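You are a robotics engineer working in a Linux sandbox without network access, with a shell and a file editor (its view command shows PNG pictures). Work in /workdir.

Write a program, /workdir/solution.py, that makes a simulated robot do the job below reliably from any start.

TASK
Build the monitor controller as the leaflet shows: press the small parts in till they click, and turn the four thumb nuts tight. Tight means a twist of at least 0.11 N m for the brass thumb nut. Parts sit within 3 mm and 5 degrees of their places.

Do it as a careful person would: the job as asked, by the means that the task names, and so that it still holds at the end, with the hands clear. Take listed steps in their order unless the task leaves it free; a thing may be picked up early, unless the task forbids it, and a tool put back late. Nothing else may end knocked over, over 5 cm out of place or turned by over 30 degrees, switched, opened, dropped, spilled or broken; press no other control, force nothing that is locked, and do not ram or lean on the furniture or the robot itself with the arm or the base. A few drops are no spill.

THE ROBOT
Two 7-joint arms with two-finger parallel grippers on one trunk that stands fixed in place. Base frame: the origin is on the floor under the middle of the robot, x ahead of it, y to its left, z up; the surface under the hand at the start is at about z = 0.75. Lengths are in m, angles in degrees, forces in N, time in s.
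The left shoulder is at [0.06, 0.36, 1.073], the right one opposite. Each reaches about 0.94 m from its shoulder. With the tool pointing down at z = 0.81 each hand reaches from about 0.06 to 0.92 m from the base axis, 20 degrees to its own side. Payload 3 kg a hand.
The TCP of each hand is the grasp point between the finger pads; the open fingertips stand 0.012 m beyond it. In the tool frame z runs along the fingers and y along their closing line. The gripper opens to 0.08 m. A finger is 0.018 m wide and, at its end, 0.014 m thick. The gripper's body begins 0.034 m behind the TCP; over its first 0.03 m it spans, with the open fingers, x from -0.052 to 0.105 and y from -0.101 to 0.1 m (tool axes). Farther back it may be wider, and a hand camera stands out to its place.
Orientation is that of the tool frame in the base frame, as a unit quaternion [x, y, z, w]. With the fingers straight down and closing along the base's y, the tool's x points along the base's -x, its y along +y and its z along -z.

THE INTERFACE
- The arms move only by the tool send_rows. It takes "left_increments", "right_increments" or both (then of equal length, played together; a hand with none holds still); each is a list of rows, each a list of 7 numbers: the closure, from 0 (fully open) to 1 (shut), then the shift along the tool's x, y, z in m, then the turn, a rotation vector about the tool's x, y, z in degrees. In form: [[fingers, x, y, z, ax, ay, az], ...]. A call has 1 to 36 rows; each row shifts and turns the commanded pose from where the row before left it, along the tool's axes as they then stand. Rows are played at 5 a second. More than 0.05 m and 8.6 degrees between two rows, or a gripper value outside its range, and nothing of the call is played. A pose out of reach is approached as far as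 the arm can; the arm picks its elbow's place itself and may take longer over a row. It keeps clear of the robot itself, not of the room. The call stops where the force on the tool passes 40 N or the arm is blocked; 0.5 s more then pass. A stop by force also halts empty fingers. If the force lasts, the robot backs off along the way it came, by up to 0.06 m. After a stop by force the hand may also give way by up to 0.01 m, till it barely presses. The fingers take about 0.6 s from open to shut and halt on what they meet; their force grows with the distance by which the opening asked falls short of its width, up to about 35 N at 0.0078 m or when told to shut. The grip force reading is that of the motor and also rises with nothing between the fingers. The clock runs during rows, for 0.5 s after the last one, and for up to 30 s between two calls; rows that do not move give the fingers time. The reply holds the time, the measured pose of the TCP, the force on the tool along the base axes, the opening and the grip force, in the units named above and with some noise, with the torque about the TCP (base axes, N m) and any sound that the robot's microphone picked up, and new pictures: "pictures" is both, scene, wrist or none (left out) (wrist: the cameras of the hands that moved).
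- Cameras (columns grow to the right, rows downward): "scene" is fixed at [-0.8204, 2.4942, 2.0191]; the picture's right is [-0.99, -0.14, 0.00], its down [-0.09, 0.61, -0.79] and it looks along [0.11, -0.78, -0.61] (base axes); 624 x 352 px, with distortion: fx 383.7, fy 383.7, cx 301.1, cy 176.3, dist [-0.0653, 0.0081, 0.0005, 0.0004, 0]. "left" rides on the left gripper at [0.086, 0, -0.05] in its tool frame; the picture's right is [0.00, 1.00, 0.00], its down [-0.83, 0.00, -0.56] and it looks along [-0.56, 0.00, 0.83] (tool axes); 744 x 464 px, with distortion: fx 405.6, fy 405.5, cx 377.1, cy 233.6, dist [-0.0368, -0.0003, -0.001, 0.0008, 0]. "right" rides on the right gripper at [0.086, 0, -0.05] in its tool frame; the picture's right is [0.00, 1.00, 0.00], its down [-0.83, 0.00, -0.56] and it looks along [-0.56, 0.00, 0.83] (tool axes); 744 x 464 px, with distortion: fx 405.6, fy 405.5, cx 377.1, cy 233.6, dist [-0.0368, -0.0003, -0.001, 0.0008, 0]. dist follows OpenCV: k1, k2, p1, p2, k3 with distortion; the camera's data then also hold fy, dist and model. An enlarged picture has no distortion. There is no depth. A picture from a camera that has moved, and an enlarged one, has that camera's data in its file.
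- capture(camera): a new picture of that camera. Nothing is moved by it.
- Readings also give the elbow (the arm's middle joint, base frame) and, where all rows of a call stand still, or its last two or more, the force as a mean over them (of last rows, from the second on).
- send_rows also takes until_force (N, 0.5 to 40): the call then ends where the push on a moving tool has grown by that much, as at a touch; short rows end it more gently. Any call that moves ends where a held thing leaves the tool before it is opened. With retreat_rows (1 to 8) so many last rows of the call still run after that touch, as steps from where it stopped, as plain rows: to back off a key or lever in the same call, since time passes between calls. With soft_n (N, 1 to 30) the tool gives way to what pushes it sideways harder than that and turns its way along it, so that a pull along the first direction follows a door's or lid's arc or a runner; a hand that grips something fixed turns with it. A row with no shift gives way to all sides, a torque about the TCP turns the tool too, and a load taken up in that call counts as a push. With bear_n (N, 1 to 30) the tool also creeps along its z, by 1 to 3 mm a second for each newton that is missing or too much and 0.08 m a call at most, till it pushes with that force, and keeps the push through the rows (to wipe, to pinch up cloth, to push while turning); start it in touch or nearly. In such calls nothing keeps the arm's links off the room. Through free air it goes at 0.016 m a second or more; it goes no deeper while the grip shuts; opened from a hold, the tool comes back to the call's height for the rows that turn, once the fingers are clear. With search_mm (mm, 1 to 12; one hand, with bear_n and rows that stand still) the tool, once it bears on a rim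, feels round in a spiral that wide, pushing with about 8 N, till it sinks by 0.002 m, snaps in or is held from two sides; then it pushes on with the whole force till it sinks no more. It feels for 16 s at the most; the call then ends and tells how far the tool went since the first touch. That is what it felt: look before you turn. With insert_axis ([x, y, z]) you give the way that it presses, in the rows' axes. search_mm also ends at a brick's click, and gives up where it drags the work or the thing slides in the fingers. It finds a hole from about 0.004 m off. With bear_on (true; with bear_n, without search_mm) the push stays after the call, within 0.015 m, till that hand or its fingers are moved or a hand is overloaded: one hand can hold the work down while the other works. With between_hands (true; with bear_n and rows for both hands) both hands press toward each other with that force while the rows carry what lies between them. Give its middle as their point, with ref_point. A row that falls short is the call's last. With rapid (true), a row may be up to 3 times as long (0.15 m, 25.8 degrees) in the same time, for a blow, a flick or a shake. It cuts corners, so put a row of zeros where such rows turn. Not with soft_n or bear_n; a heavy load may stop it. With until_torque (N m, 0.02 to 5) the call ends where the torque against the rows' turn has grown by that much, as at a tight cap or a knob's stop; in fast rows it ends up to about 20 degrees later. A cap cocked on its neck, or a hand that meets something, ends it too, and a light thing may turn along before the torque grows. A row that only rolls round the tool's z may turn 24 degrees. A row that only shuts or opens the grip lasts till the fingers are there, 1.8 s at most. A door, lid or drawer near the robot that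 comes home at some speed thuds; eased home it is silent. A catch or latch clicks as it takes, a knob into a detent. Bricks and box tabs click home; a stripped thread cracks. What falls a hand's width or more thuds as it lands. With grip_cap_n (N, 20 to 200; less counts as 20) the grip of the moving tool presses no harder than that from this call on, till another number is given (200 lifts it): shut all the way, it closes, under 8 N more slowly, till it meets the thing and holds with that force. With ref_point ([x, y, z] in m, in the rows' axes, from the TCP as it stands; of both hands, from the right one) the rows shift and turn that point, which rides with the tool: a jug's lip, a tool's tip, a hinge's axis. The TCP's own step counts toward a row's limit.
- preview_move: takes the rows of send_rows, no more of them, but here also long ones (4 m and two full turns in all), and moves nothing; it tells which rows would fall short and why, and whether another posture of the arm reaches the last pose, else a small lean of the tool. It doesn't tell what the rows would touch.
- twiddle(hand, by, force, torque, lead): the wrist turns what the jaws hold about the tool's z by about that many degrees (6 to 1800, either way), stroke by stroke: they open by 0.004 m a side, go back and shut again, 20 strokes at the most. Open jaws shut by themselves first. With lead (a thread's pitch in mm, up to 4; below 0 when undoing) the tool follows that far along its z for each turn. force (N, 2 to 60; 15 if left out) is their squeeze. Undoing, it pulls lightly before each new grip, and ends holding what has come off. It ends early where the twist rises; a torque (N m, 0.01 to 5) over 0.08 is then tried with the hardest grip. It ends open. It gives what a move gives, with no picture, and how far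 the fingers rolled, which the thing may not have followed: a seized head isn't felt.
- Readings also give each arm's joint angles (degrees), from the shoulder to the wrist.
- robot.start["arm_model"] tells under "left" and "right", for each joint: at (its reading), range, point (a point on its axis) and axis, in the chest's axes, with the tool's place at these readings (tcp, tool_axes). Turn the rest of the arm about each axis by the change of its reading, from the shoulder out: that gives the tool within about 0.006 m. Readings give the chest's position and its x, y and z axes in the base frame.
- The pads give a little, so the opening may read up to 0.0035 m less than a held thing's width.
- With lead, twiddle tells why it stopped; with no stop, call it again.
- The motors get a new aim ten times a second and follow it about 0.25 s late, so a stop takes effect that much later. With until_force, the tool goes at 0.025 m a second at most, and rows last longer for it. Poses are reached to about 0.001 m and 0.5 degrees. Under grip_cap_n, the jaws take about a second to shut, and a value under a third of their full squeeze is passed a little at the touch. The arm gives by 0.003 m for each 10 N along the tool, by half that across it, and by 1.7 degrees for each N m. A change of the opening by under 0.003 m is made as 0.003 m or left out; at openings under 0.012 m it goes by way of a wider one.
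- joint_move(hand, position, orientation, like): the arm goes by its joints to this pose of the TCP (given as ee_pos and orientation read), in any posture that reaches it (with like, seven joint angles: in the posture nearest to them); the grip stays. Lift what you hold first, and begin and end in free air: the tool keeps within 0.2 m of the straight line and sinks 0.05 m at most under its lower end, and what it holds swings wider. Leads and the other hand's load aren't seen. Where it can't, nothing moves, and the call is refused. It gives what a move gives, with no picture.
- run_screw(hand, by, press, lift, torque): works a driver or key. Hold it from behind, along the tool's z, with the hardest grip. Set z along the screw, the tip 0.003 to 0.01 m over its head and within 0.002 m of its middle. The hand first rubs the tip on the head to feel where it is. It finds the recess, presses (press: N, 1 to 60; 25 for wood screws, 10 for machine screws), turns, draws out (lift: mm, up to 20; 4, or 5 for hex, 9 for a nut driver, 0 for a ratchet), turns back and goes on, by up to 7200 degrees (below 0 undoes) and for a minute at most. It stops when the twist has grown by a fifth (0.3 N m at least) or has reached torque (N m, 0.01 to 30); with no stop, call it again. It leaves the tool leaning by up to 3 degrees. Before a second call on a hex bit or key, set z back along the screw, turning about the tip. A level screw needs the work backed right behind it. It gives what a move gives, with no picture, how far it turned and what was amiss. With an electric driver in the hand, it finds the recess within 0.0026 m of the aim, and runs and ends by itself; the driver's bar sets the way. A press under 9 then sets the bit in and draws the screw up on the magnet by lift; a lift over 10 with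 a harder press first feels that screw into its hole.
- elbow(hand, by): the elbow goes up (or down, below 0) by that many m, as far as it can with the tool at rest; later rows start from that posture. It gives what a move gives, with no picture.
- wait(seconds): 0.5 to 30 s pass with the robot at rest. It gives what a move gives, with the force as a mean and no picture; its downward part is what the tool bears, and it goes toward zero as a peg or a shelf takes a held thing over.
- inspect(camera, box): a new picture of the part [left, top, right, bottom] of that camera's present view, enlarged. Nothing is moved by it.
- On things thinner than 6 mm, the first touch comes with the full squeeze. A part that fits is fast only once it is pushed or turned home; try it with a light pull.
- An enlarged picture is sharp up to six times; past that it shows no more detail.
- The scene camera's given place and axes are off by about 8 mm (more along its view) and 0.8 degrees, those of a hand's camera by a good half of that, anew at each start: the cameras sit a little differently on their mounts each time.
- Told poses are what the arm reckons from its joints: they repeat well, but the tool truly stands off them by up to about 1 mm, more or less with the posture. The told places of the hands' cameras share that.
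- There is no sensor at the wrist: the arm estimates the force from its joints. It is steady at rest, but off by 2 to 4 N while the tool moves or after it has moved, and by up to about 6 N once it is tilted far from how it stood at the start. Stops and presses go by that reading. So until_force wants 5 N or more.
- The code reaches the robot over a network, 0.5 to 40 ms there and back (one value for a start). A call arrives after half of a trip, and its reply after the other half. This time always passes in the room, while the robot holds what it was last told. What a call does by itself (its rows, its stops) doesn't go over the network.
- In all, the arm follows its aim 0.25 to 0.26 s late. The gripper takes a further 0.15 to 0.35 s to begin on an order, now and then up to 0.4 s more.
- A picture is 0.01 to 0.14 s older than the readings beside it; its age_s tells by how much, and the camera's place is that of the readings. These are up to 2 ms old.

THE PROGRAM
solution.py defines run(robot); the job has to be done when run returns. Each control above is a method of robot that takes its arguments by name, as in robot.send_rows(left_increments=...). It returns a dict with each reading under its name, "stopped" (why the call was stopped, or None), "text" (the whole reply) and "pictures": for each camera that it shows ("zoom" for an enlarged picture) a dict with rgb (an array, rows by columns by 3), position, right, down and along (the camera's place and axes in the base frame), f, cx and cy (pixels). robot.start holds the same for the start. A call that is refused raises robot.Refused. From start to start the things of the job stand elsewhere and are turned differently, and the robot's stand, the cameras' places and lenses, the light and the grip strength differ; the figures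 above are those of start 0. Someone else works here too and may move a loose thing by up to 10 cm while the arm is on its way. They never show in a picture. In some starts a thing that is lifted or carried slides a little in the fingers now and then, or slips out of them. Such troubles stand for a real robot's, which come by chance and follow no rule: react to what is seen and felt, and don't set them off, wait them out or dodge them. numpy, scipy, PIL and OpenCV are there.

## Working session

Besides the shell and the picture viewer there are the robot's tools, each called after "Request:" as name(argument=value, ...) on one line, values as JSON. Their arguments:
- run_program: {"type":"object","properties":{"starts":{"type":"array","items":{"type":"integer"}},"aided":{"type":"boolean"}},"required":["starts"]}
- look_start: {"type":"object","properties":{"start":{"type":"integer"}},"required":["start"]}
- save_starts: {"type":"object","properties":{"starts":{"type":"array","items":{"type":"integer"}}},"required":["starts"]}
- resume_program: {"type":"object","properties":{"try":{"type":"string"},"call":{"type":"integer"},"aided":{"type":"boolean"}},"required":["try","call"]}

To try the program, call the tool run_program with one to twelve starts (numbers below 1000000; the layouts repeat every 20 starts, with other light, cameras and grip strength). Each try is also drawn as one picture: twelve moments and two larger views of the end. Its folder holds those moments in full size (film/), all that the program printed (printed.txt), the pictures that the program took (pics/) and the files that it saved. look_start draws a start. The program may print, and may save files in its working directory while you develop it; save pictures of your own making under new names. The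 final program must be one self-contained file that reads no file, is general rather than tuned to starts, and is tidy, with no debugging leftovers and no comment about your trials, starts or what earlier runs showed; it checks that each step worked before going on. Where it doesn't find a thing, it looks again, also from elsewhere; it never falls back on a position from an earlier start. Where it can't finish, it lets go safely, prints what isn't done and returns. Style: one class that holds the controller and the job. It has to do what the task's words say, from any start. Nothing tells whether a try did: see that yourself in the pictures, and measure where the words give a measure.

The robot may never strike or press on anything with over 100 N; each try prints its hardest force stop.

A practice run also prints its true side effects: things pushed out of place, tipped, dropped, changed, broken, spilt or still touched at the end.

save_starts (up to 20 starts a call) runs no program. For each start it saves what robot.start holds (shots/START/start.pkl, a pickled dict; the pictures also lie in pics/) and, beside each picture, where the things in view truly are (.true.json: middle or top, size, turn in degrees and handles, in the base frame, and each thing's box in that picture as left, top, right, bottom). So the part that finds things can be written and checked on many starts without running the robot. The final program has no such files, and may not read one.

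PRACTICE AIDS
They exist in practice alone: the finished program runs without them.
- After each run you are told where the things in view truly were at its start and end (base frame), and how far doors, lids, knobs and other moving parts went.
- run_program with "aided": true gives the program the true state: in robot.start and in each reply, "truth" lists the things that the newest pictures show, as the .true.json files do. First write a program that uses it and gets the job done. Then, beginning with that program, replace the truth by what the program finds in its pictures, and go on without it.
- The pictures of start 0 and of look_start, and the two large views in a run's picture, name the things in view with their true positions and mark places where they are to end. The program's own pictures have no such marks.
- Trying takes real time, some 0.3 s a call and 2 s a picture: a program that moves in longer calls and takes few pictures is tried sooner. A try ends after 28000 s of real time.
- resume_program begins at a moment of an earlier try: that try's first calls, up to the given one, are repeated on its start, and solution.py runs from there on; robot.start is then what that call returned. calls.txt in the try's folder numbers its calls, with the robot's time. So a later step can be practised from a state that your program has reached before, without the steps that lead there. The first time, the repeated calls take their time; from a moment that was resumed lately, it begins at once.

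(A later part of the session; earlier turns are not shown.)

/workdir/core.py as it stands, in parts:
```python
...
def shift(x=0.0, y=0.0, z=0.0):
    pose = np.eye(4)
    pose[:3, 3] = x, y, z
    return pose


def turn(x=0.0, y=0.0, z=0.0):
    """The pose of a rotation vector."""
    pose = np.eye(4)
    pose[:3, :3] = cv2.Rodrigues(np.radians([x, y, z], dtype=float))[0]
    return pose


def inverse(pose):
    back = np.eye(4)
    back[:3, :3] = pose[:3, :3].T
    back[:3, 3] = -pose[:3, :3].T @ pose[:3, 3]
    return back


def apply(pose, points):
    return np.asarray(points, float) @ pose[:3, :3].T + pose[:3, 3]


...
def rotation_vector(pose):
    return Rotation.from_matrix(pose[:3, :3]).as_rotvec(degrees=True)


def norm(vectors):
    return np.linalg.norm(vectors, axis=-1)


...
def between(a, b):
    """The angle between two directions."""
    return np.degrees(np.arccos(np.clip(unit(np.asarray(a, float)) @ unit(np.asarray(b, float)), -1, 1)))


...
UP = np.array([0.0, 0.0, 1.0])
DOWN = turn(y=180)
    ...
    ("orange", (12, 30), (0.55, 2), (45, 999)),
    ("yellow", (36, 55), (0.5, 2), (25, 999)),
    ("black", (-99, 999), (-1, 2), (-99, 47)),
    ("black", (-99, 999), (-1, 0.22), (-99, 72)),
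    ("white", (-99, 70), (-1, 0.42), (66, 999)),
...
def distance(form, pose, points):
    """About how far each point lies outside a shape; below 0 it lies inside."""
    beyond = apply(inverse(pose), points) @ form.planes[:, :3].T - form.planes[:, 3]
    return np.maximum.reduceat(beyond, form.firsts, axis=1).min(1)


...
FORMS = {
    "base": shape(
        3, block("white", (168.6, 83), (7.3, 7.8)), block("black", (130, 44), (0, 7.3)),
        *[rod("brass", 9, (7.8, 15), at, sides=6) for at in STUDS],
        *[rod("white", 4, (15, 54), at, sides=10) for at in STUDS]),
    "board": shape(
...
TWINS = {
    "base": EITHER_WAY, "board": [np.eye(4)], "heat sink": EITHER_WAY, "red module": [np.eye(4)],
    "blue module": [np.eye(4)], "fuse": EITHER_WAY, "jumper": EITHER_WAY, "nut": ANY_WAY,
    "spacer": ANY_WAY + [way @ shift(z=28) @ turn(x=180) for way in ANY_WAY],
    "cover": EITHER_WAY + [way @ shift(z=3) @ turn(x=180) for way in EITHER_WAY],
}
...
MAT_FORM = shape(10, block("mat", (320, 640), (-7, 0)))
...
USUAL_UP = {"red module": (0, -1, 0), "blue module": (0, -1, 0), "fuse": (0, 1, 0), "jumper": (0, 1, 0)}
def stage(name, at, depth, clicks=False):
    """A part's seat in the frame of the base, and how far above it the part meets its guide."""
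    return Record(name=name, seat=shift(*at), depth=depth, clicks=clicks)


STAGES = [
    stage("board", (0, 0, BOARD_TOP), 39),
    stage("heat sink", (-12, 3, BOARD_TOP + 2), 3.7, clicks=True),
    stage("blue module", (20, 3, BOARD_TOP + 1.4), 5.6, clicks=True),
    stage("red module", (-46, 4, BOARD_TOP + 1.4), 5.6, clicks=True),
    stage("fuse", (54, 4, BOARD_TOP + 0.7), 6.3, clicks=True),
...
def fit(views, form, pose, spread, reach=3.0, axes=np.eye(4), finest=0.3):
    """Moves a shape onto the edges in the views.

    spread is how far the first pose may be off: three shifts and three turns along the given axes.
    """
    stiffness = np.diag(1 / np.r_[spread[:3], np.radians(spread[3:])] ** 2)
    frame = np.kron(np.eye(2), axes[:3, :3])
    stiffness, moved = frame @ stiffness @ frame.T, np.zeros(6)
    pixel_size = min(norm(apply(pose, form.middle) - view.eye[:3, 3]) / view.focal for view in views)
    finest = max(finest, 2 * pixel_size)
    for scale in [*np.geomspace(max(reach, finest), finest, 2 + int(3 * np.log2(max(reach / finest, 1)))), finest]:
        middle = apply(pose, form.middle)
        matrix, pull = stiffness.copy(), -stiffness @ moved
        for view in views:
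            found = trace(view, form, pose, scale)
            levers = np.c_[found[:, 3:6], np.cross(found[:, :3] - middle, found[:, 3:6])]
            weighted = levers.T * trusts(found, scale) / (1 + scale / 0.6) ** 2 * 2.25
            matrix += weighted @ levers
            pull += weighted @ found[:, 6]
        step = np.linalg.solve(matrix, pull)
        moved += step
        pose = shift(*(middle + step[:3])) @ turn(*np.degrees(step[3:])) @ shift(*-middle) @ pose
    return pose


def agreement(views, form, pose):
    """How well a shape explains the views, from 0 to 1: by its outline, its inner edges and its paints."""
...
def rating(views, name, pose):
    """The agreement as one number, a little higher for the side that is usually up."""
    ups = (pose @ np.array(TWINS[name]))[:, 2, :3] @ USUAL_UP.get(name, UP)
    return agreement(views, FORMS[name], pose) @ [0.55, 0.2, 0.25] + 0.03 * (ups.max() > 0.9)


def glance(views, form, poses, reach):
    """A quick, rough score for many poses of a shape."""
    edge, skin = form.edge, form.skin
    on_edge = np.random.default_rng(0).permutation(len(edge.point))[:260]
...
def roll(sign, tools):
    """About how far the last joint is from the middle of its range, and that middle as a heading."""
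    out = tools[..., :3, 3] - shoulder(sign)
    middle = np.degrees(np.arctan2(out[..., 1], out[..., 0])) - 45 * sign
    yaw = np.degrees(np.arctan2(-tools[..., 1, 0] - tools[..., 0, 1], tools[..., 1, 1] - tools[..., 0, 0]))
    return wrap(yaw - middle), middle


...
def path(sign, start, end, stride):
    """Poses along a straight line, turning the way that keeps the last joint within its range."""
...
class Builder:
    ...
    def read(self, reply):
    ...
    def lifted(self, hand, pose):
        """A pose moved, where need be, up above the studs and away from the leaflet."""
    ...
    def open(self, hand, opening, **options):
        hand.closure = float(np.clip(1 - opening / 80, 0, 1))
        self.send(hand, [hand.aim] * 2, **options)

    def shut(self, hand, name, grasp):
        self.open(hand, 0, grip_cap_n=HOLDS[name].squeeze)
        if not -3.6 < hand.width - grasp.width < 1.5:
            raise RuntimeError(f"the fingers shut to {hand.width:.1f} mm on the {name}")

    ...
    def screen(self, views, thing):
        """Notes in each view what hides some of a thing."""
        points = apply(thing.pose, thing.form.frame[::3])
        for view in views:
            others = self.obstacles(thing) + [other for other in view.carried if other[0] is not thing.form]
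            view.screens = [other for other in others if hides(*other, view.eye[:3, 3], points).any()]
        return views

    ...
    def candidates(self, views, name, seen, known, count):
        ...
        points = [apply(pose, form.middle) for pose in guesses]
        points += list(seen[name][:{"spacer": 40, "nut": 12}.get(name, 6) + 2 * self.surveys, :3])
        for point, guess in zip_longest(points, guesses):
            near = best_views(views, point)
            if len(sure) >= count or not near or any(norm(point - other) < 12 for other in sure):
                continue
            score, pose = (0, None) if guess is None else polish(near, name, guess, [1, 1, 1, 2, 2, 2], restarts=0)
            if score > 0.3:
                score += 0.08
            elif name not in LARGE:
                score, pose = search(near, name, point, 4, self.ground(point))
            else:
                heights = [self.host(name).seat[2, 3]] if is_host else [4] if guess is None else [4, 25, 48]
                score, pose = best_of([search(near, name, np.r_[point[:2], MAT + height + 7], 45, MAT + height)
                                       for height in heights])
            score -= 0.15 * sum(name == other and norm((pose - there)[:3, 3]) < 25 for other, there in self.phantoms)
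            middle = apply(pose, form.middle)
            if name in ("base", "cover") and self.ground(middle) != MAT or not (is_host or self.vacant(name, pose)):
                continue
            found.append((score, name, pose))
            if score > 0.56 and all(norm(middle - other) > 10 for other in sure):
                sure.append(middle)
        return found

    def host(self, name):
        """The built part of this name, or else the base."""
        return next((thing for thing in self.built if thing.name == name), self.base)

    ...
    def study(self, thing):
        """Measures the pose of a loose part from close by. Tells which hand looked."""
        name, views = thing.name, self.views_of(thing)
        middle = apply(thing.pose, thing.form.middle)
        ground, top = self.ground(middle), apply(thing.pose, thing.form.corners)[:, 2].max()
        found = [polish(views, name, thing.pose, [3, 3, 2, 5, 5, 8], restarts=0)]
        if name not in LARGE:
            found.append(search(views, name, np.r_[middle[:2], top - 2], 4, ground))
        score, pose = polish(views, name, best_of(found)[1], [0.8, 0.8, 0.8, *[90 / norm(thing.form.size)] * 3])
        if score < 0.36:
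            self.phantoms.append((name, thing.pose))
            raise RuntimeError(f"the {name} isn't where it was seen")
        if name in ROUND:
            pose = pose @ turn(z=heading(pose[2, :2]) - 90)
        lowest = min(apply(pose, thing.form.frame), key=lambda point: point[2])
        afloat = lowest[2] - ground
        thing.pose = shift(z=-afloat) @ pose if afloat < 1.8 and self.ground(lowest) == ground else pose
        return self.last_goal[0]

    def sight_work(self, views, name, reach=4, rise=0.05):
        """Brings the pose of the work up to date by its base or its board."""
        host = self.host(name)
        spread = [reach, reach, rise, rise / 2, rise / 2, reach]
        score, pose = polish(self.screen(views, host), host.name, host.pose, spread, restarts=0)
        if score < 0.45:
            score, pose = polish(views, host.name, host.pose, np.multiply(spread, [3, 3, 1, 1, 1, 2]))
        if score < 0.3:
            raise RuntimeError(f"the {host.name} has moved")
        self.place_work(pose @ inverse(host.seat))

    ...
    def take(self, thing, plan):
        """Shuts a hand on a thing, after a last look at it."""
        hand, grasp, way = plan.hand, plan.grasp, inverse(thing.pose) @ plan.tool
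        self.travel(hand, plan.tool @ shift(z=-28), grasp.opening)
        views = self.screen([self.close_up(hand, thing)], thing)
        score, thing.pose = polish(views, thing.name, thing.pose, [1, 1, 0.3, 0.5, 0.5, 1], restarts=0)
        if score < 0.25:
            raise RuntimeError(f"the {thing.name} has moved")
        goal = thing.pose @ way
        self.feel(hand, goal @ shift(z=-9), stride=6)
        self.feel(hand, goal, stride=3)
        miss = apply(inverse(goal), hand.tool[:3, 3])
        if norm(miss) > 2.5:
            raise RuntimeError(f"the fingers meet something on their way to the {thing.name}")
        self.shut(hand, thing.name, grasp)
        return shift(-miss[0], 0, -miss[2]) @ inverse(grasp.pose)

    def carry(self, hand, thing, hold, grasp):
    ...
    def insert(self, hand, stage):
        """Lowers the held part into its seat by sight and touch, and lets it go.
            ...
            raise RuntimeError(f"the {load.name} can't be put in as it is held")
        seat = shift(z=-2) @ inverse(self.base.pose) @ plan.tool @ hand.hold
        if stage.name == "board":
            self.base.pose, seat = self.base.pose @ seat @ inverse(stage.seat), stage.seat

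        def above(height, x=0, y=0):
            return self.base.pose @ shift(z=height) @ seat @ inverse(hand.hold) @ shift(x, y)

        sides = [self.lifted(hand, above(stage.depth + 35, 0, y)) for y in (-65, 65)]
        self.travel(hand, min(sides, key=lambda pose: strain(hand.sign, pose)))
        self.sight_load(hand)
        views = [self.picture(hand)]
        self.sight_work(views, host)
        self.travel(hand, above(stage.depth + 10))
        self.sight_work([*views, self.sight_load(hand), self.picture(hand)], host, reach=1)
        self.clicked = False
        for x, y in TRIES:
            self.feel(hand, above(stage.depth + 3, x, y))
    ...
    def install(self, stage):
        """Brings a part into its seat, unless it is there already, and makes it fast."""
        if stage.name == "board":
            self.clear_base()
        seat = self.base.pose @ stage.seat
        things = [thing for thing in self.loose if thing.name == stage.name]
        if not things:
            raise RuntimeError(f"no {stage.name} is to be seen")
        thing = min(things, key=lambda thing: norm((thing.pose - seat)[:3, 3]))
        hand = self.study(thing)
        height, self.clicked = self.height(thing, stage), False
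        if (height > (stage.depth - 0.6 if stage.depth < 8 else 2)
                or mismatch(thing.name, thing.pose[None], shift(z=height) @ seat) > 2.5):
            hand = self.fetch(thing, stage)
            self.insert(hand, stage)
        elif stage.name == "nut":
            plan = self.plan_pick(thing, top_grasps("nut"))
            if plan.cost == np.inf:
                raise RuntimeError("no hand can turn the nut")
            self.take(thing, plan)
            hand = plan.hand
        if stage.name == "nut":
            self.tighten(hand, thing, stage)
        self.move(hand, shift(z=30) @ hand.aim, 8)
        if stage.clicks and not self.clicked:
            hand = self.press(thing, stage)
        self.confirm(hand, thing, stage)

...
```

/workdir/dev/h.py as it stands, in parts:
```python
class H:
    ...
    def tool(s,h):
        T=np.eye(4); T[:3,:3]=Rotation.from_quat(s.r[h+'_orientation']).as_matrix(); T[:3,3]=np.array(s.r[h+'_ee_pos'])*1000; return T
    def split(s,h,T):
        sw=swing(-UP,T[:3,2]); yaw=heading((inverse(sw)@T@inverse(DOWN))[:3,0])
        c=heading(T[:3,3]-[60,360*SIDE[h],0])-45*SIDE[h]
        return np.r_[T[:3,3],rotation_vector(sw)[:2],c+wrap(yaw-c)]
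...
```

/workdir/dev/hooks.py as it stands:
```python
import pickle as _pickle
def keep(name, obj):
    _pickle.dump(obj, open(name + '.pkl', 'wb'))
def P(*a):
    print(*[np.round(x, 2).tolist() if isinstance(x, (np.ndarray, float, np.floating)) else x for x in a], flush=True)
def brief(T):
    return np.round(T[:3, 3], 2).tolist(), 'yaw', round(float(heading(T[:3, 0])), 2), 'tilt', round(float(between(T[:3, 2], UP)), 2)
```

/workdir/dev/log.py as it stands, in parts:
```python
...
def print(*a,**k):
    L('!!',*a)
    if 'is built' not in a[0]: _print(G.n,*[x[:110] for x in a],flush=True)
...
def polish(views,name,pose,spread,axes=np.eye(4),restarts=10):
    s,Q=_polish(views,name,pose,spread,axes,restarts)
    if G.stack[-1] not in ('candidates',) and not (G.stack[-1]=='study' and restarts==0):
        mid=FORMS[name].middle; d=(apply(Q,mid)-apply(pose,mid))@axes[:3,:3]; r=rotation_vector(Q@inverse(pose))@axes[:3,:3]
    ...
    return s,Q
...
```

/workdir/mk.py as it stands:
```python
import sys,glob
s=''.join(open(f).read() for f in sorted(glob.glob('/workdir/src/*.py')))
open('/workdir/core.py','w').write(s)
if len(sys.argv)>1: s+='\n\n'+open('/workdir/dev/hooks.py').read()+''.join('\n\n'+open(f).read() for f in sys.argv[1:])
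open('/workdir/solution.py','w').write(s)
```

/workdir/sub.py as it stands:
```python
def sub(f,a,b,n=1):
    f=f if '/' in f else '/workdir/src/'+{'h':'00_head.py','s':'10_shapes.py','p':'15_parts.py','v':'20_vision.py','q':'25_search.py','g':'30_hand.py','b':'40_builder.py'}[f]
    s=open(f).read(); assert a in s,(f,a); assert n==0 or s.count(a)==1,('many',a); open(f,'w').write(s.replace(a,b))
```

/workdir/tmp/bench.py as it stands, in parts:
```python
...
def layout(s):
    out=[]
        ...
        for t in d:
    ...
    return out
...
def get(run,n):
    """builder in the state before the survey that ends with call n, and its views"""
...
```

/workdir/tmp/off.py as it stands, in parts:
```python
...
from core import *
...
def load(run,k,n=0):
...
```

```bash
cd /workdir && cat > tmp/p5.py <<'EOF'
import sys; sys.path.insert(0,'/workdir')
from sub import sub
sub('s','''    ("yellow", (36, 55), (0.5, 2), (25, 999)),
''','''    ("yellow", (36, 55), (0.5, 2), (25, 999)),
    ("yellow", (36, 66), (0.42, 2), (150, 999)),
''')
sub('q','''    """The agreement as one number, a little higher for the side that is usually up."""
    ups = (pose @ np.array(TWINS[name]))[:, 2, :3] @ USUAL_UP.get(name, UP)
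    return agreement(views, FORMS[name], pose) @ [0.55, 0.2, 0.25] + 0.03 * (ups.max() > 0.9)
''','''    """The agreement as one number, a little higher for the side that is usually up.

    A white spacer on the white table is known by its bore rather than by its outline.
    """
    ups = (pose @ np.array(TWINS[name]))[:, 2, :3] @ USUAL_UP.get(name, UP)
    weights = np.array([[0.55, 0.2, 0.25], [0.3, 0.5, 0.2]][:1 + (name == "spacer")])
    return (weights @ agreement(views, FORMS[name], pose)).max() + 0.03 * (ups.max() > 0.9)
''')
sub('b','''        if score < 0.36:
            self.phantoms.append((name, thing.pose))
            raise''','''        if score < (0.3 if name == "cover" else 0.36):
            raise''')
sub('b','''                score += 0.08
''','''                score += 0.06
''')
sub('b','''            score -= 0.15 * sum(name == other and norm((pose - there)[:3, 3]) < 25 for other, there in self.phantoms)
            middle = apply(pose, form.middle)
''','''            middle = apply(pose, form.middle)
            score *= 0.8 ** sum(name == other and norm(middle - there) < 25 for other, there in self.phantoms)
''')
sub('b','''        hand = self.study(thing)
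        height, self.clicked''','''        self.phantoms.append((thing.name, apply(thing.pose, thing.form.middle)))
        hand = self.study(thing)
        height, self.clicked''')
sub('b','''        self.shut(hand, thing.name, grasp)
        return shift''','''        self.shut(hand, thing.name, grasp)
        self.phantoms = [(name, there) for name, there in self.phantoms if norm(there - hand.tool[:3, 3]) > 45]
        return shift''')
sub('b','''        host = self.host(name)
        spread = [reach, reach, rise, rise / 2, rise / 2, reach]
        score, pose = polish(self.screen(views, host), host.name, host.pose, spread, restarts=0)
        if score < 0.45:
            score, pose = polish(views, host.name, host.pose, np.multiply(spread, [3, 3, 1, 1, 1, 2]))
        if score < 0.3:
''','''        host = self.host(name)
        spread = [reach, reach, rise, rise / 2, rise / 2, reach]
        good = 0.27 if any(hand.load and hand.load.name == "cover" for hand in self.hands) else 0.45
        score, pose = polish(self.screen(views, host), host.name, host.pose, spread, restarts=0)
        if score < good:
            score, pose = polish(views, host.name, host.pose, np.multiply(spread, [3, 3, 1, 1, 1, 2]))
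        if score < good * 2 / 3:
''')
sub('b','''        sides = [self.lifted(hand, above(stage.depth + 35, 0, y)) for y in (-65, 65)]
''','''        aside = 95 if load.name == "cover" else 65
        sides = [self.lifted(hand, above(stage.depth + 35, 0, y)) for y in (-aside, aside)]
''')
EOF
python3 tmp/p5.py && python3 mk.py dev/log.py && grep -n "phantoms" src/*.py | cut -c1-140; cd tmp; timeout 560 python3 b3.py 1 8
```

```text
src/40_builder.py:18:        self.phantoms, self.setbacks, self.surveys, self.clicked = [], [], 0, False
src/40_builder.py:254:            score *= 0.8 ** sum(name == other and norm(middle - there) < 25 for other, there in self.phantoms)
src/40_builder.py:453:        self.phantoms = [(name, there) for name, there in self.phantoms if norm(there - hand.tool[:3, 3]) > 45]
src/40_builder.py:650:        self.phantoms.append((thing.name, apply(thing.pose, thing.form.middle)))
start1 33 122s: cover0.40 spacer0.48 nut0.47 fuse0.45 | false spacer0.43 spacer0.41 spacer0.39
start1 111 88s: cover0.41 nut0.47 | false spacer0.51 spacer0.47 spacer0.45
start1 252 102s: cover0.40 ?red module[695, -164, 760]0.50 ?fuse[645, 571, 790]0.46 nut0.43 | false fuse0.42 nut0.41 fuse0.41
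start8 34 80s: cover0.44 ?nut[446, -279, 762]0.78 ?red module[453, -241, 760]0.68 ?spacer[433, 25, 768]0.68 ?nut[413, 64, 761]0.63 ?blue module[387, -310, 758]0.61 ?heat sink[349, 36, 765]0.50 ?fuse[375, -149, 760]0.46 | false nut0.43 spacer0.31 cover0.26
start8 94 36s: ?board[566, -61, 779]0.55 cover0.44 ?nut[446, -279, 762]0.79 ?spacer[432, 24, 770]0.78 ?red module[453, -242, 760]0.70 ?nut[412, 64, 762]0.66 ?blue module[386, -309, 760]0.65 ?heat sink[349, 36, 764]0.57 ?fuse[375, -150, 758]0.48 | false fuse0.43 cover0.28 cover0.24
start8 140 61s: ?board[566, -61, 780]0.62 cover0.44 ?nut[446, -279, 762]0.82 ?spacer[432, 24, 770]0.72 ?nut[412, 64, 762]0.71 ?red module[453, -241, 760]0.71 ?blue module[387, -309, 760]0.66 ?heat sink[288, -363, 758]0.54 ?fuse[375, -149, 757]0.49 | false heat sink0.53 heat sink0.51 base0.31
```

```bash
cd /workdir && cat > tmp/p6.py <<'EOF'
import sys; sys.path.insert(0,'/workdir')
from sub import sub
sub('b','''            score *= 0.8 ** sum(name == other and norm(middle - there) < 25 for other, there in self.phantoms)
''','''            in_vain = sum(name == other and norm(middle - there) < 25 for other, there in self.phantoms)
            score *= 0.8 ** (in_vain + max(distance(MAT_FORM, self.mat, [middle])[0] - 70, 0) / 100)
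''')
sub('b','''        margin = np.array([50, 40, 0]) * min(self.surveys - 1, 3)
''','''        margin = np.array([50, 40, 0]) * min(self.failures // 2, 3)
''')
sub('b','''.get(name, 6) + 2 * self.surveys, :3])''','''.get(name, 6) + 3 * self.failures, :3])''')
sub('b','''        self.phantoms, self.setbacks, self.surveys, self.clicked = [], [], 0, False
''','''        self.phantoms, self.setbacks = [], []
        self.surveys, self.failures, self.clicked = 0, 0, False
''')
sub('b','''        mishaps, failures = (RuntimeError, ValueError, self.robot.Refused), 0
        while len(self.built) <= len(STAGES) and failures < 8:
            stage = STAGES[len(self.built) - 1]
            try:
                if failures:
''','''        mishaps = RuntimeError, ValueError, self.robot.Refused
        while len(self.built) <= len(STAGES) and self.failures < 10:
            stage = STAGES[len(self.built) - 1]
            try:
                if self.failures:
''')
sub('b','''                failures = 0
''','''                self.failures = 0
''')
sub('b','''                failures += 1
''','''                self.failures += 1
''')
sub('b','''self.mat[:3, 3] + [-195, -420, -1] - margin,
                         self.mat[:3, 3] + [186, 450,''','''self.mat[:3, 3] + [-225, -420, -1] - margin,
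                         self.mat[:3, 3] + [186, 450,''')
EOF
python3 tmp/p6.py && python3 mk.py dev/log.py && cd tmp && python3 - <<'EOF'
from bench import *
import json
# extent of parts relative to the kit over all saved layouts
P=[]
for s in range(20):
    kit=None
    for f in glob.glob(f'/workdir/shots/{s}/pics/*.true.json'):
        d=json.load(open(f)); d=d if isinstance(d,list) else d.get('things',d.get('truth'))
        for t in d:
            if 'kit' in t['name']: kit=np.array(t.get('centre',t.get('middle')))*1000
    if kit is None: print('no kit',s); continue
    P+=[c[:2]-kit[:2] for n,c in layout(s)]
P=np.array(P); print(np.sort(P[:,0])[[0,1,2,-3,-2,-1]],np.sort(P[:,1])[[0,1,2,-3,-2,-1]])
EOF
```

```text
no kit 1
no kit 4
no kit 9
no kit 10
no kit 12
no kit 13
no kit 16
no kit 17
[-181. -155. -147.  155.  157.  170.] [-331. -313. -311.  391.  398.  438.]
```

Request:
run_program(starts=[11,12,13,14,15,16,17,18,19,20,23,24], aided=true)

```text
start 11: the program ran to its end; ended at 1065 s after 703 calls; force stops 0; side effects: none; picture: runs/047_start11/film.png
truly, at the start (base frame, m): steel controller base middle [0.606, 0.064, 0.784], turned 80.0 degrees; green controller board middle [0.466, 0.141, 0.764], turned -56.0 degrees; white spacer middle [0.616, 0.425, 0.764], turned -176.0 degrees; white spacer middle [0.698, 0.378, 0.771], turned 150.0 degrees; white spacer middle [0.748, 0.069, 0.771], turned -70.0 degrees; white spacer middle [0.668, 0.21, 0.771], turned -109.0 degrees; clear cover middle [0.616, 0.31, 0.767], turned -90.0 degrees; black heat sink middle [0.492, 0.02, 0.766], turned 71.0 degrees; red firmware module middle [0.587, -0.192, 0.76], turned 1.0 degrees; blue audio module middle [0.733, -0.145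, 0.76], turned 85.0 degrees; orange fuse middle [0.739, -0.007, 0.76], turned -85.0 degrees; brass thumb nut middle [0.712, 0.082, 0.763], turned -81.0 degrees; brass thumb nut middle [0.631, -0.218, 0.763], turned -113.0 degrees; brass thumb nut middle [0.616, -0.119, 0.763], turned -33.0 degrees; blue kit board middle [0.598, 0.095, 0.758], turned -90.0 degrees
truly, at the end (base frame, m): steel controller base middle [0.605, 0.065, 0.784], turned 81.0 degrees; green controller board middle [0.604, 0.065, 0.779], turned -99.0 degrees; white spacer middle [0.616, 0.0, 0.788], turned 132.0 degrees; white spacer middle [0.574, 0.006, 0.788], turned 161.0 degrees; white spacer middle [0.637, 0.124, 0.788], turned -135.0 degrees; white spacer middle [0.594, 0.131, 0.788], turned -120.0 degrees; clear cover middle [0.605, 0.066, 0.803], turned -99.0 degrees; black heat sink middle [0.609, 0.076, 0.784], turned 81.0 degrees; red firmware module middle [0.615, 0.109, 0.786], turned 80.0 degrees; blue audio module middle [0.604, 0.044, 0.786], turned 81.0 degrees; orange fuse middle [0.599, 0.011, 0.784], turned 81.0 degrees; yellow voltage jumper middle [0.617, 0.019, 0.786], turned 81.0 degrees; brass thumb nut middle [0.594, 0.131, 0.813], turned -95.0 degrees; brass thumb nut middle [0.631, -0.218, 0.763], turned -113.0 degrees; brass thumb nut middle [0.616, -0.119, 0.763], turned -33.0 degrees; blue kit board middle [0.598, 0.095, 0.758], turned -90.0 degrees
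605 Trouble with the nut: the left hand doesn't get to where it should
616 Trouble with the nut: the left hand doesn't get to where it should
627 Trouble with the nut: the left hand doesn't get to where it should
635 Trouble with the nut: the left hand doesn't get to where it should
643 Trouble with the nut: the left hand doesn't get to where it should
651 Trouble with the nut: the left hand doesn't get to where it should
659 Trouble with the nut: the left hand doesn't get to where it should
667 Trouble with the nut: the left hand doesn't get to where it should
675 Trouble with the nut: the left hand doesn't get to where it should
683 Trouble with the nut: the left hand doesn't get to where it should
691 Trouble in getting the hands clear: the left hand doesn't get to where it should
697 Trouble in getting the hands clear: the left hand doesn't get to where it should
703 Trouble in getting the hands clear: the left hand doesn't get to where it should
703 Not built in: nut, nut, nut, nut
 703 END built 11 of 15 sim 1064.5 real 1968

start 12: the program ran to its end; ended at 2724 s after 1387 calls; force stops 1, the hardest at 50 N; side effects: none; picture: runs/047_start12/film.png
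truly, at the start (base frame, m): steel controller base middle [0.713, 0.118, 0.784], turned -167.0 degrees; green controller board middle [0.53, 0.251, 0.769], turned -23.0 degrees; white spacer middle [0.621, 0.46, 0.764], turned 105.0 degrees; white spacer middle [0.784, 0.337, 0.771], turned 134.0 degrees; white spacer middle [0.495, 0.125, 0.771], turned 146.0 degrees; white spacer middle [0.633, 0.213, 0.771], turned 44.0 degrees; clear cover middle [0.666, 0.31, 0.767], turned -90.0 degrees; black heat sink middle [0.767, -0.046, 0.766], turned -166.0 degrees; red firmware module middle [0.588, -0.197, 0.76], turned 154.0 degrees; blue audio module middle [0.727, -0.13, 0.76], turned 42.0 degrees; orange fuse middle [0.777, 0.198, 0.76], turned 169.0 degrees; yellow voltage jumper middle [0.758, -0.106, 0.761], turned -33.0 degrees; brass thumb nut middle [0.779, 0.009, 0.763], turned 155.0 degrees; brass thumb nut middle [0.657, -0.132, 0.763], turned -36.0 degrees; brass thumb nut middle [0.586, -0.15, 0.763], turned -34.0 degrees; brass thumb nut middle [0.654, -0.183, 0.763], turned -117.0 degrees
truly, at the end (base frame, m): steel controller base middle [0.715, 0.127, 0.784], turned -172.0 degrees; green controller board middle [0.715, 0.127, 0.779], turned 9.0 degrees; white spacer middle [0.774, 0.158, 0.788], turned 136.0 degrees; white spacer middle [0.78, 0.115, 0.788], turned 119.0 degrees; white spacer middle [0.649, 0.139, 0.788], turned 135.0 degrees; white spacer middle [0.656, 0.097, 0.788], turned 30.0 degrees; clear cover middle [0.715, 0.127, 0.803], turned 9.0 degrees; black heat sink middle [0.703, 0.128, 0.784], turned -172.0 degrees; blue audio module middle [0.734, 0.132, 0.786], turned -171.0 degrees; orange fuse middle [0.768, 0.139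, 0.784], turned -172.0 degrees; yellow voltage jumper middle [0.754, 0.153, 0.786], turned 9.0 degrees; brass thumb nut middle [0.656, 0.096, 0.81], turned 109.0 degrees; brass thumb nut middle [0.774, 0.158, 0.811], turned 64.0 degrees; brass thumb nut middle [0.78, 0.114, 0.811], turned -78.0 degrees; blue kit board middle [0.648, 0.095, 0.758], turned -90.0 degrees; yellow cloth middle [0.904, 0.522, 0.772], its own corners [[0.794, 0.491, 0.751], [0.917, 0.486, 0.751], [0.948, 0.603, 0.751], [0.875, 0.468, 0.772]], 18% lying open
445 Trouble with the jumper: stopped in row 4 (right hand): the held thing left the tool; the commanded pose is no
555 Trouble with the jumper: stopped in row 3 (left hand): the held thing left the tool; the commanded pose is now
885 Trouble with the nut: the left hand doesn't get to where it should
1189 Trouble with the nut: the left hand doesn't get to where it should
1307 Trouble with the nut: the left hand doesn't get to where it should
1387 END built 15 of 15 sim 2724.3 real 4319

start 13: the simulator could not run this start; take another

start 14: the simulator could not run this start; take another

start 15: the simulator could not run this start; take another

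start 16: the simulator could not run this start; take another

start 17: the program ran to its end; ended at 2144 s after 980 calls; force stops 0; side effects: none; picture: runs/047_start17/film.png
truly, at the start (base frame, m): steel controller base middle [0.692, 0.013, 0.784], turned 92.0 degrees; green controller board middle [0.495, 0.066, 0.764], turned -98.0 degrees; white spacer middle [0.597, 0.336, 0.771], turned -117.0 degrees; white spacer middle [0.742, 0.276, 0.771], turned -89.0 degrees; white spacer middle [0.797, 0.225, 0.771], turned -97.0 degrees; white spacer middle [0.594, 0.162, 0.771], turned -165.0 degrees; clear cover middle [0.661, 0.253, 0.767], turned -89.0 degrees; black heat sink middle [0.804, 0.081, 0.766], turned -27.0 degrees; red firmware module middle [0.616, -0.138, 0.76], turned 127.0 degrees; blue audio module middle [0.518, -0.137, 0.76], turned -49.0 degrees; orange fuse middle [0.552, -0.055, 0.76], turned -27.0 degrees; yellow voltage jumper middle [0.605, -0.169, 0.761], turned -176.0 degrees; brass thumb nut middle [0.803, -0.064, 0.763], turned -115.0 degrees; brass thumb nut middle [0.608, -0.246, 0.763], turned -14.0 degrees; brass thumb nut middle [0.563, -0.216, 0.763], turned -42.0 degrees; brass thumb nut middle [0.69, -0.187, 0.763], turned 14.0 degrees
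truly, at the end (base frame, m): steel controller base middle [0.692, 0.014, 0.784], turned 90.0 degrees; green controller board middle [0.692, 0.013, 0.779], turned -90.0 degrees; white spacer middle [0.714, -0.049, 0.788], turned -142.0 degrees; white spacer middle [0.671, -0.05, 0.788], turned -158.0 degrees; white spacer middle [0.713, 0.077, 0.788], turned -160.0 degrees; white spacer middle [0.669, 0.076, 0.788], turned 171.0 degrees; clear cover middle [0.691, 0.013, 0.803], turned -90.0 degrees; black heat sink middle [0.695, 0.025, 0.784], turned -90.0 degrees; red firmware module middle [0.696, 0.059, 0.786], turned 90.0 degrees; blue audio module middle [0.695, -0.007, 0.786], turned 90.0 degrees; orange fuse middle [0.696, -0.041, 0.784], turned 90.0 degrees; yellow voltage jumper middle [0.712, -0.029, 0.786], turned 90.0 degrees; brass thumb nut middle [0.669, 0.077, 0.811], turned -18.0 degrees; brass thumb nut middle [0.714, -0.049, 0.811], turned -20.0 degrees; brass thumb nut middle [0.67, -0.049, 0.811], turned -63.0 degrees; brass thumb nut middle [0.713, 0.077, 0.811], turned -20.0 degrees
132 Trouble with the heat sink: the heat sink isn't home
208 Trouble with the heat sink: the heat sink has moved
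 980 END built 15 of 15 sim 2143.6 real 3887

start 18: the program ran to its end; ended at 2197 s after 1015 calls; force stops 0; side effects: none; picture: runs/047_start18/film.png
truly, at the start (base frame, m): steel controller base middle [0.57, 0.087, 0.784], turned 87.0 degrees; green controller board middle [0.495, 0.299, 0.772], turned -150.0 degrees; white spacer middle [0.728, 0.389, 0.771], turned -74.0 degrees; white spacer middle [0.643, 0.447, 0.764], turned -38.0 degrees; white spacer middle [0.698, 0.005, 0.771], turned -8.0 degrees; white spacer middle [0.683, 0.12, 0.771], turned 87.0 degrees; clear cover middle [0.621, 0.303, 0.767], turned -91.0 degrees; black heat sink middle [0.728, 0.166, 0.766], turned 92.0 degrees; red firmware module middle [0.698, -0.196, 0.76], turned 158.0 degrees; blue audio module middle [0.606, -0.161, 0.76], turned 162.0 degrees; orange fuse middle [0.741, 0.122, 0.76], turned -103.0 degrees; brass thumb nut middle [0.628, -0.098, 0.763], turned 139.0 degrees; brass thumb nut middle [0.711, -0.117, 0.763], turned 150.0 degrees; blue kit board middle [0.599, 0.088, 0.758], turned -91.0 degrees; leaflet middle [0.888, 0.095, 0.883], turned -90.0 degrees
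truly, at the end (base frame, m): steel controller base middle [0.568, 0.087, 0.784], turned 84.0 degrees; green controller board middle [0.568, 0.087, 0.779], turned 84.0 degrees; white spacer middle [0.597, 0.148, 0.788], turned -68.0 degrees; white spacer middle [0.554, 0.153, 0.788], turned -77.0 degrees; white spacer middle [0.54, 0.027, 0.788], turned -31.0 degrees; white spacer middle [0.584, 0.022, 0.788], turned 76.0 degrees; clear cover middle [0.568, 0.088, 0.803], turned -96.0 degrees; black heat sink middle [0.564, 0.076, 0.784], turned 84.0 degrees; blue audio module middle [0.567, 0.108, 0.786], turned -96.0 degrees; orange fuse middle [0.57, 0.141, 0.784], turned 84.0 degrees; yellow voltage jumper middle [0.552, 0.132, 0.786], turned 84.0 degrees; brass thumb nut middle [0.553, 0.152, 0.811], turned 121.0 degrees; brass thumb nut middle [0.597, 0.148, 0.811], turned 138.0 degrees; yellow cloth middle [0.854, 0.522, 0.772], its own corners [[0.744, 0.491, 0.751], [0.867, 0.486, 0.751], [0.898, 0.603, 0.751], [0.825, 0.468, 0.772]], 18% lying open; blue kit board middle [0.599, 0.088, 0.758], turned -91.0 degrees
239 Trouble with the fuse: the fuse has moved
457 Trouble with the spacer: the left hand doesn't get to where it should
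518 Trouble with the spacer: the left hand doesn't get to where it should
608 Trouble with the spacer: the spacer isn't where it was seen
1015 END built 15 of 15 sim 2197.2 real 3864

start 19: the program ran to its end; ended at 1413 s after 897 calls; force stops 0; side effects: none; picture: runs/047_start19/film.png
truly, at the start (base frame, m): steel controller base middle [0.622, -0.029, 0.784], turned -126.0 degrees; green controller board middle [0.515, 0.184, 0.768], turned 111.0 degrees; white spacer middle [0.775, 0.217, 0.771], turned -170.0 degrees; white spacer middle [0.724, 0.229, 0.771], turned 93.0 degrees; white spacer middle [0.803, 0.073, 0.771], turned -32.0 degrees; white spacer middle [0.719, 0.084, 0.771], turned -179.0 degrees; clear cover middle [0.666, 0.21, 0.767], turned -90.0 degrees; black heat sink middle [0.737, -0.082, 0.766], turned 179.0 degrees; red firmware module middle [0.598, -0.312, 0.76], turned -128.0 degrees; blue audio module middle [0.762, -0.259, 0.76], turned 69.0 degrees; orange fuse middle [0.779, -0.07, 0.76], turned 94.0 degrees; yellow voltage jumper middle [0.718, -0.166, 0.761], turned 64.0 degrees; brass thumb nut middle [0.521, -0.22, 0.763], turned -51.0 degrees; brass thumb nut middle [0.639, -0.273, 0.763], turned -143.0 degrees; brass thumb nut middle [0.679, -0.284, 0.763], turned 140.0 degrees; blue kit board middle [0.648, -0.005, 0.758], turned -90.0 degrees
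truly, at the end (base frame, m): steel controller base middle [0.621, -0.031, 0.784], turned -127.0 degrees; green controller board middle [0.622, -0.032, 0.779], turned 53.0 degrees; white spacer middle [0.642, 0.032, 0.788], turned 150.0 degrees; white spacer middle [0.677, 0.006, 0.788], turned 92.0 degrees; white spacer middle [0.567, -0.069, 0.788], turned -43.0 degrees; white spacer middle [0.602, -0.095, 0.788], turned 166.0 degrees; clear cover middle [0.622, -0.031, 0.803], turned -127.0 degrees; black heat sink middle [0.612, -0.04, 0.784], turned -127.0 degrees; red firmware module middle [0.591, -0.066, 0.786], turned -126.0 degrees; blue audio module middle [0.631, -0.014, 0.786], turned -127.0 degrees; orange fuse middle [0.651, 0.014, 0.784], turned 53.0 degrees; yellow voltage jumper middle [0.631, 0.015, 0.786], turned 53.0 degrees; brass thumb nut middle [0.601, -0.095, 0.813], turned -135.0 degrees; brass thumb nut middle [0.521, -0.22, 0.763], turned -51.0 degrees; brass thumb nut middle [0.639, -0.273, 0.763], turned -143.0 degrees; brass thumb nut middle [0.679, -0.284, 0.763], turned 140.0 degrees
209 Trouble with the red module: the red module doesn't sit well in the fingers
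394 Trouble with the jumper: the fingers meet something on their way to the jumper
775 Trouble with the nut: the right hand doesn't get to where it should
790 Trouble with the nut: the right hand doesn't get to where it should
805 Trouble with the nut: the right hand doesn't get to where it should
820 Trouble with the nut: the right hand doesn't get to where it should
834 Trouble with the nut: row 36 steps farther than a row can; nothing moved
848 Trouble with the nut: row 36 steps farther than a row can; nothing moved
855 Trouble with the nut: row 36 steps farther than a row can; nothing moved
862 Trouble with the nut: row 36 steps farther than a row can; nothing moved
869 Trouble with the nut: row 36 steps farther than a row can; nothing moved
876 Trouble with the nut: row 36 steps farther than a row can; nothing moved
883 Trouble in getting the hands clear: row 36 steps farther than a row can; nothing moved
890 Trouble in getting the hands clear: row 36 steps farther than a row can; nothing moved
897 Trouble in getting the hands clear: row 36 steps farther than a row can; nothing moved
897 Not built in: nut, nut, nut, nut
 897 END built 11 of 15 sim 1413.2 real 2356

start 20: the simulator could not run this start; take another

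start 23: the simulator could not run this start; take another

start 24: the program ran to its end; ended at 2130 s after 940 calls; force stops 0; side effects: none; picture: runs/047_start24/film.png
truly, at the start (base frame, m): steel controller base middle [0.698, -0.055, 0.784], turned -90.0 degrees; green controller board middle [0.564, 0.036, 0.764], turned -68.0 degrees; white spacer middle [0.784, 0.312, 0.764], turned 116.0 degrees; white spacer middle [0.717, 0.338, 0.764], turned 157.0 degrees; white spacer middle [0.871, 0.115, 0.764], turned -6.0 degrees; white spacer middle [0.781, -0.092, 0.771], turned 37.0 degrees; clear cover middle [0.716, 0.16, 0.767], turned -90.0 degrees; black heat sink middle [0.865, -0.247, 0.763], turned 3.0 degrees; red firmware module middle [0.788, -0.274, 0.76], turned -24.0 degrees; blue audio module middle [0.662, -0.367, 0.76], turned 106.0 degrees; orange fuse middle [0.763, -0.131, 0.76], turned -98.0 degrees; yellow voltage jumper middle [0.642, -0.275, 0.761], turned -34.0 degrees; brass thumb nut middle [0.828, -0.123, 0.763], turned -13.0 degrees; brass thumb nut middle [0.728, -0.339, 0.763], turned -104.0 degrees; brass thumb nut middle [0.641, -0.233, 0.763], turned -10.0 degrees; brass thumb nut middle [0.816, -0.323, 0.763], turned -38.0 degrees
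truly, at the end (base frame, m): steel controller base middle [0.693, -0.053, 0.784], turned -89.0 degrees; green controller board middle [0.692, -0.054, 0.779], turned -89.0 degrees; white spacer middle [0.672, -0.117, 0.788], turned 15.0 degrees; white spacer middle [0.716, -0.116, 0.788], turned 126.0 degrees; white spacer middle [0.714, 0.011, 0.788], turned -86.0 degrees; white spacer middle [0.671, 0.01, 0.788], turned 72.0 degrees; clear cover middle [0.693, -0.053, 0.803], turned -90.0 degrees; black heat sink middle [0.695, -0.042, 0.784], turned -89.0 degrees; blue audio module middle [0.695, -0.073, 0.786], turned 91.0 degrees; orange fuse middle [0.697, -0.108, 0.784], turned 90.0 degrees; yellow voltage jumper middle [0.713, -0.096, 0.786], turned 91.0 degrees; brass thumb nut middle [0.67, 0.01, 0.811], turned 142.0 degrees; brass thumb nut middle [0.671, -0.116, 0.811], turned -110.0 degrees; brass thumb nut middle [0.715, -0.116, 0.811], turned -47.0 degrees; blue kit board middle [0.698, -0.055, 0.758], turned -90.0 degrees
694 Trouble with the cover: the base has moved
 940 END built 15 of 15 sim 2130.2 real 3842
```

```bash
cd /workdir; ls -d runs/047*; for s in 13 14 15 16 20 23; do ls runs/047_start$s 2>/dev/null | wc -l; done; awk '$1>=572 && $1<=620' runs/047_start11/log.txt | cut -c1-220; echo; awk '$1>=590 && $1<=617' runs/047_start11/calls.txt | cut -c1-200
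```

```text
runs/047_start11
runs/047_start12
runs/047_start13
runs/047_start14
runs/047_start15
runs/047_start16
runs/047_start17
runs/047_start18
runs/047_start19
runs/047_start20
runs/047_start23
runs/047_start24
3
3
3
3
3
3
 572 confirm cover 0.42 (605.5,64.3,801.2 y-99.8 t0.4) moved [0.2, -0.1, -0.4] [0.3, -0.4, 0.3] truth[0.5, 0.7, 0.3] y-100.0 t0
 572 ===== nut 12 sim 881.1 real 1723
 579 study nut 0.75 (712.2,81.6,756.1 y90.5 t1.3) moved [-0.0, -0.0, 0.0] [-0.1, -0.0, -0.1] truth[-0.2, 0.3, 1.1] y-81.0 t0
 579 take nut left (712,82,774 y-67 lean1) cost 2.9 touch 24 room 3.6
 584 take nut 0.73 (712.2,81.8,756.9 y-172.3 t1.2) moved [0.1, 0.2, -0.0] [0.1, 0.0, 0.0] truth[-0.2, 0.0, 0.3] y-81.0 t0
 587   held 16.9 of 18.5 miss [0.3, 0.0, -0.4]
 589 sight_load nut 0.68 (712.0,82.3,782.0 y-67.4 t0.7) moved [0.4, 0.1, 0.2] [-0.0, 0.9, -0.0] truth[-0.0, -0.3, 0.2] y-81.0 t0
 589 insert left width 16.9
 593 sight_load nut 0.68 (534.6,107.1,845.1 y-69.8 t0.2) moved [0.1, 0.0, -0.1] [-0.0, 0.2, 0.0] truth[-0.7, -0.1, 0.2] y-84.0 t0
 594 sight_work base 0.59 (605.4,64.8,757.0 y-100.1 t0.1) moved [0.2, 0.5, -0.0] [0.0, 0.0, -0.0] truth[0.6, -0.8, 0.0] y80.0 t0
 597 sight_load nut 0.64 (595.1,129.7,820.2 y-69.8 t0.5) moved [0.1, -0.0, -0.1] [-0.0, 0.3, 0.0] truth[-0.1, 0.3, 0.1] y-84.0 t0
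 598 sight_work base 0.57 (605.0,64.4,757.0 y-100.3 t0.1) moved [-0.4, -0.4, 0.0] [0.0, 0.0, -0.2] truth[0.9, -0.4, 0.0] y80.0 t0
 600 feel insert touch left [0.4, -0.8, 6.3] F [-0.2, -1.0, 2.0] h 4.3
 601   in (595,129,826 y-71 lean2) False
 602 twiddle [593.7, 131.6, 825.9] ['fingers rolled: 720.0', 'strokes: 5'] [0.09, -0.24, -0.18]
 605 !! Trouble with the nut: the left hand doesn't get to where it should
 616 !! Trouble with the nut: the left hand doesn't get to where it should

590 909.8 s send_rows
591 911.3 s send_rows
592 912.8 s send_rows
593 913.0 s inspect
594 913.4 s inspect
595 915.1 s send_rows
596 916.2 s send_rows
597 916.3 s inspect
598 916.7 s inspect
599 918.4 s send_rows
600 920.1 s send_rows
601 921.4 s send_rows
602 962.3 s twiddle
603 965.0 s send_rows
604 966.6 s send_rows
605 967.5 s send_rows
606 968.8 s send_rows
607 970.3 s send_rows
608 972.0 s send_rows
609 973.1 s send_rows
610 974.1 s elbow
611 975.0 s send_rows
612 976.2 s elbow
613 977.1 s send_rows
614 978.2 s elbow
615 979.2 s send_rows
616 980.1 s send_rows
617 981.6 s send_rows
```

```bash
cd /workdir && awk '$1>=745 && $1<=800' runs/047_start19/log.txt | cut -c1-220; echo; awk '$1>=764 && $1<=782' runs/047_start19/calls.txt | cut -c1-200
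```

```text
 752 take nut 0.67 (519.1,8.8,756.9 y-109.8 t0.9) moved [-0.4, -0.1, 0.0] [-0.0, 0.0, 0.0] truth[-0.0, 0.1, 0.4] y-114.0 t0
 755   held 16.3 of 18.5 miss [-0.8, 0.0, 0.2]
 757 sight_load nut 0.65 (519.2,8.5,781.2 y85.1 t1.0) moved [0.2, 0.1, 0.0] [0.0, 0.2, -0.0] truth[-0.1, -0.5, 1.0] y-117.0 t1
 757 insert right width 16.3
 762 sight_load nut 0.58 (662.5,-116.4,843.6 y68.7 t0.2) moved [0.0, -0.0, -0.0] [-0.0, 0.2, 0.0] truth[0.5, -0.6, 0.6] y-133.0 t1
 763 sight_work base 0.55 (622.6,-28.9,756.0 y53.2 t0.2) moved [1.3, 0.3, 0.0] [-0.0, 0.0, -0.4] truth[-0.6, -0.1, 1.0] y-126.0 t0
 767 sight_load nut 0.63 (602.7,-92.7,819.4 y68.1 t0.1) moved [0.1, 0.0, -0.1] [-0.1, -0.0, 0.0] truth[0.3, -0.3, 0.8] y-134.0 t1
 768 sight_work base 0.53 (622.9,-29.2,756.1 y53.0 t0.2) moved [0.3, -0.4, 0.0] [-0.0, 0.0, -0.2] truth[-0.9, 0.3, 0.9] y-126.0 t0
 770 feel insert touch left [0.2, 0.1, 6.9] F [-3.4, -0.1, -0.4] h 4.9
 771   in (603,-93,826 y68 lean1) False
 772 twiddle [601.9, -94.4, 825.8] ['fingers rolled: 720.0', 'strokes: 5'] [0.24, -0.01, 0.03]
 775 !! Trouble with the nut: the right hand doesn't get to where it should
 790 !! Trouble with the nut: the right hand doesn't get to where it should

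764 1246.9 s send_rows
765 1248.0 s elbow
766 1249.1 s send_rows
767 1249.3 s inspect
768 1249.7 s inspect
769 1251.4 s send_rows
770 1252.8 s send_rows
771 1254.2 s send_rows
772 1295.2 s twiddle
773 1297.7 s send_rows
774 1298.6 s send_rows
775 1300.3 s send_rows
776 1301.8 s send_rows
777 1303.8 s send_rows
778 1304.9 s send_rows
779 1306.0 s send_rows
780 1307.0 s send_rows
781 1307.9 s send_rows
782 1308.8 s send_rows
```

```bash
cd /workdir && cat dev/joints.py; ls runs/047_start13; cat runs/047_start13/printed.txt | head; cat > solution.py <<'EOF'
exec(open('/dev/null').read()) if False else None
EOF
python3 mk.py && cat core.py > solution.py && cat >> solution.py <<'EOF'

def run(robot):
    s=robot.start; h='left'
    def show(r):
        T=shift(*1000*np.array(r[h+'_ee_pos'])); T[:3,:3]=Rotation.from_quat(r[h+'_orientation']).as_matrix()
        print(T[:3,3].round(1),'roll',np.round(roll(1,T),0),'lean',round(between(T[:3,2],-UP),1),r[h+'_joint angles'],r[h+'_elbow'],r[h+'_width'],r['stopped'],[l for l in r['text'].split('\n') if not l.startswith(('left','right','t:','chest'))][:3]); return T
    T=show(s)
    goal=shift(595,129,825)@turn(z=-71)@DOWN
    P=path(1,T,goal,3); print(len(P))
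    for chunk in np.array_split(P,4):
        steps=[inverse(a)@b for a,b in zip([T,*chunk],chunk)]
        r=robot.send_rows(left_increments=[[1-s[h+'_width']/0.08,*(x[:3,3]/1000).tolist(),*rotation_vector(x).tolist()] for x in steps]); T=show(r)
EOF
```

```text
_send0=Builder.send
def _send(self,hand,poses,**o):
    try: return _send0(self,hand,poses,**o)
    finally:
        r=G.last; L('   j',hand.side,len(poses),tz(hand.tool),'elbow',hand.elbow.round().astype(int).tolist(),[round(x) for x in r[hand.side+'_joint angles']])
Builder.send=_send
pics
printed.txt
solution.py
```

Request:
resume_program(try="047_start11", call=602)

```text
start 11: the program crashed; ended at 964 s after 2 calls; force stops 0; side effects: none; picture: runs/048_start11/film.png
truly, at the start (base frame, m): steel controller base middle [0.606, 0.064, 0.784], turned 80.0 degrees; green controller board middle [0.466, 0.141, 0.764], turned -56.0 degrees; white spacer middle [0.616, 0.425, 0.764], turned -176.0 degrees; white spacer middle [0.698, 0.378, 0.771], turned 150.0 degrees; white spacer middle [0.748, 0.069, 0.771], turned -70.0 degrees; white spacer middle [0.668, 0.21, 0.771], turned -109.0 degrees; clear cover middle [0.616, 0.31, 0.767], turned -90.0 degrees; black heat sink middle [0.492, 0.02, 0.766], turned 71.0 degrees; red firmware module middle [0.587, -0.192, 0.76], turned 1.0 degrees; blue audio module middle [0.733, -0.145, 0.76], turned 85.0 degrees; orange fuse middle [0.739, -0.007, 0.76], turned -85.0 degrees; brass thumb nut middle [0.712, 0.082, 0.763], turned -81.0 degrees; brass thumb nut middle [0.631, -0.218, 0.763], turned -113.0 degrees; brass thumb nut middle [0.616, -0.119, 0.763], turned -33.0 degrees; blue kit board middle [0.598, 0.095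, 0.758], turned -90.0 degrees
truly, at the end (base frame, m): steel controller base middle [0.605, 0.065, 0.784], turned 81.0 degrees; green controller board middle [0.604, 0.065, 0.779], turned -99.0 degrees; white spacer middle [0.616, 0.0, 0.788], turned 132.0 degrees; white spacer middle [0.574, 0.006, 0.788], turned 161.0 degrees; white spacer middle [0.594, 0.131, 0.788], turned -120.0 degrees; clear cover middle [0.605, 0.066, 0.803], turned -99.0 degrees; black heat sink middle [0.609, 0.076, 0.784], turned 81.0 degrees; blue audio module middle [0.604, 0.044, 0.786], turned 81.0 degrees; orange fuse middle [0.599, 0.011, 0.784], turned 81.0 degrees; brass thumb nut middle [0.593, 0.131, 0.813], turned -100.0 degrees; brass thumb nut middle [0.631, -0.218, 0.763], turned -113.0 degrees; brass thumb nut middle [0.616, -0.119, 0.763], turned -33.0 degrees; blue kit board middle [0.598, 0.095, 0.758], turned -90.0 degrees; leaflet middle [0.892, 0.082, 0.883], turned -91.0 degrees
[593.8 131.6 826.2] roll [177. -68.] lean 1.6 [-25.4, 40.6, 48.3, 118.3, -45.4, 40.7, -199.2] [0.31, 0.4099, 1.2769] 0.0268 None ['fingers rolled: 720.0', 'strokes: 5']
26
[594.6 132.1 826.1] roll [152. -68.] lean 1.6 [-47.1, 85.3, 82.5, 114.6, -88.5, 79.7, -208.8] [0.3351, 0.5362, 1.0882] 0.0268 None []
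Traceback (most recent call last):
  File "solution.py", line 1542, in run
    r=robot.send_rows(left_increments=[[1-s[h+'_width']/0.08,*(x[:3,3]/1000).tolist(),*rotation_vector(x).tolist()] for x in steps]); T=show(r)
Refused: row 1 steps farther than a row can; nothing moved
```

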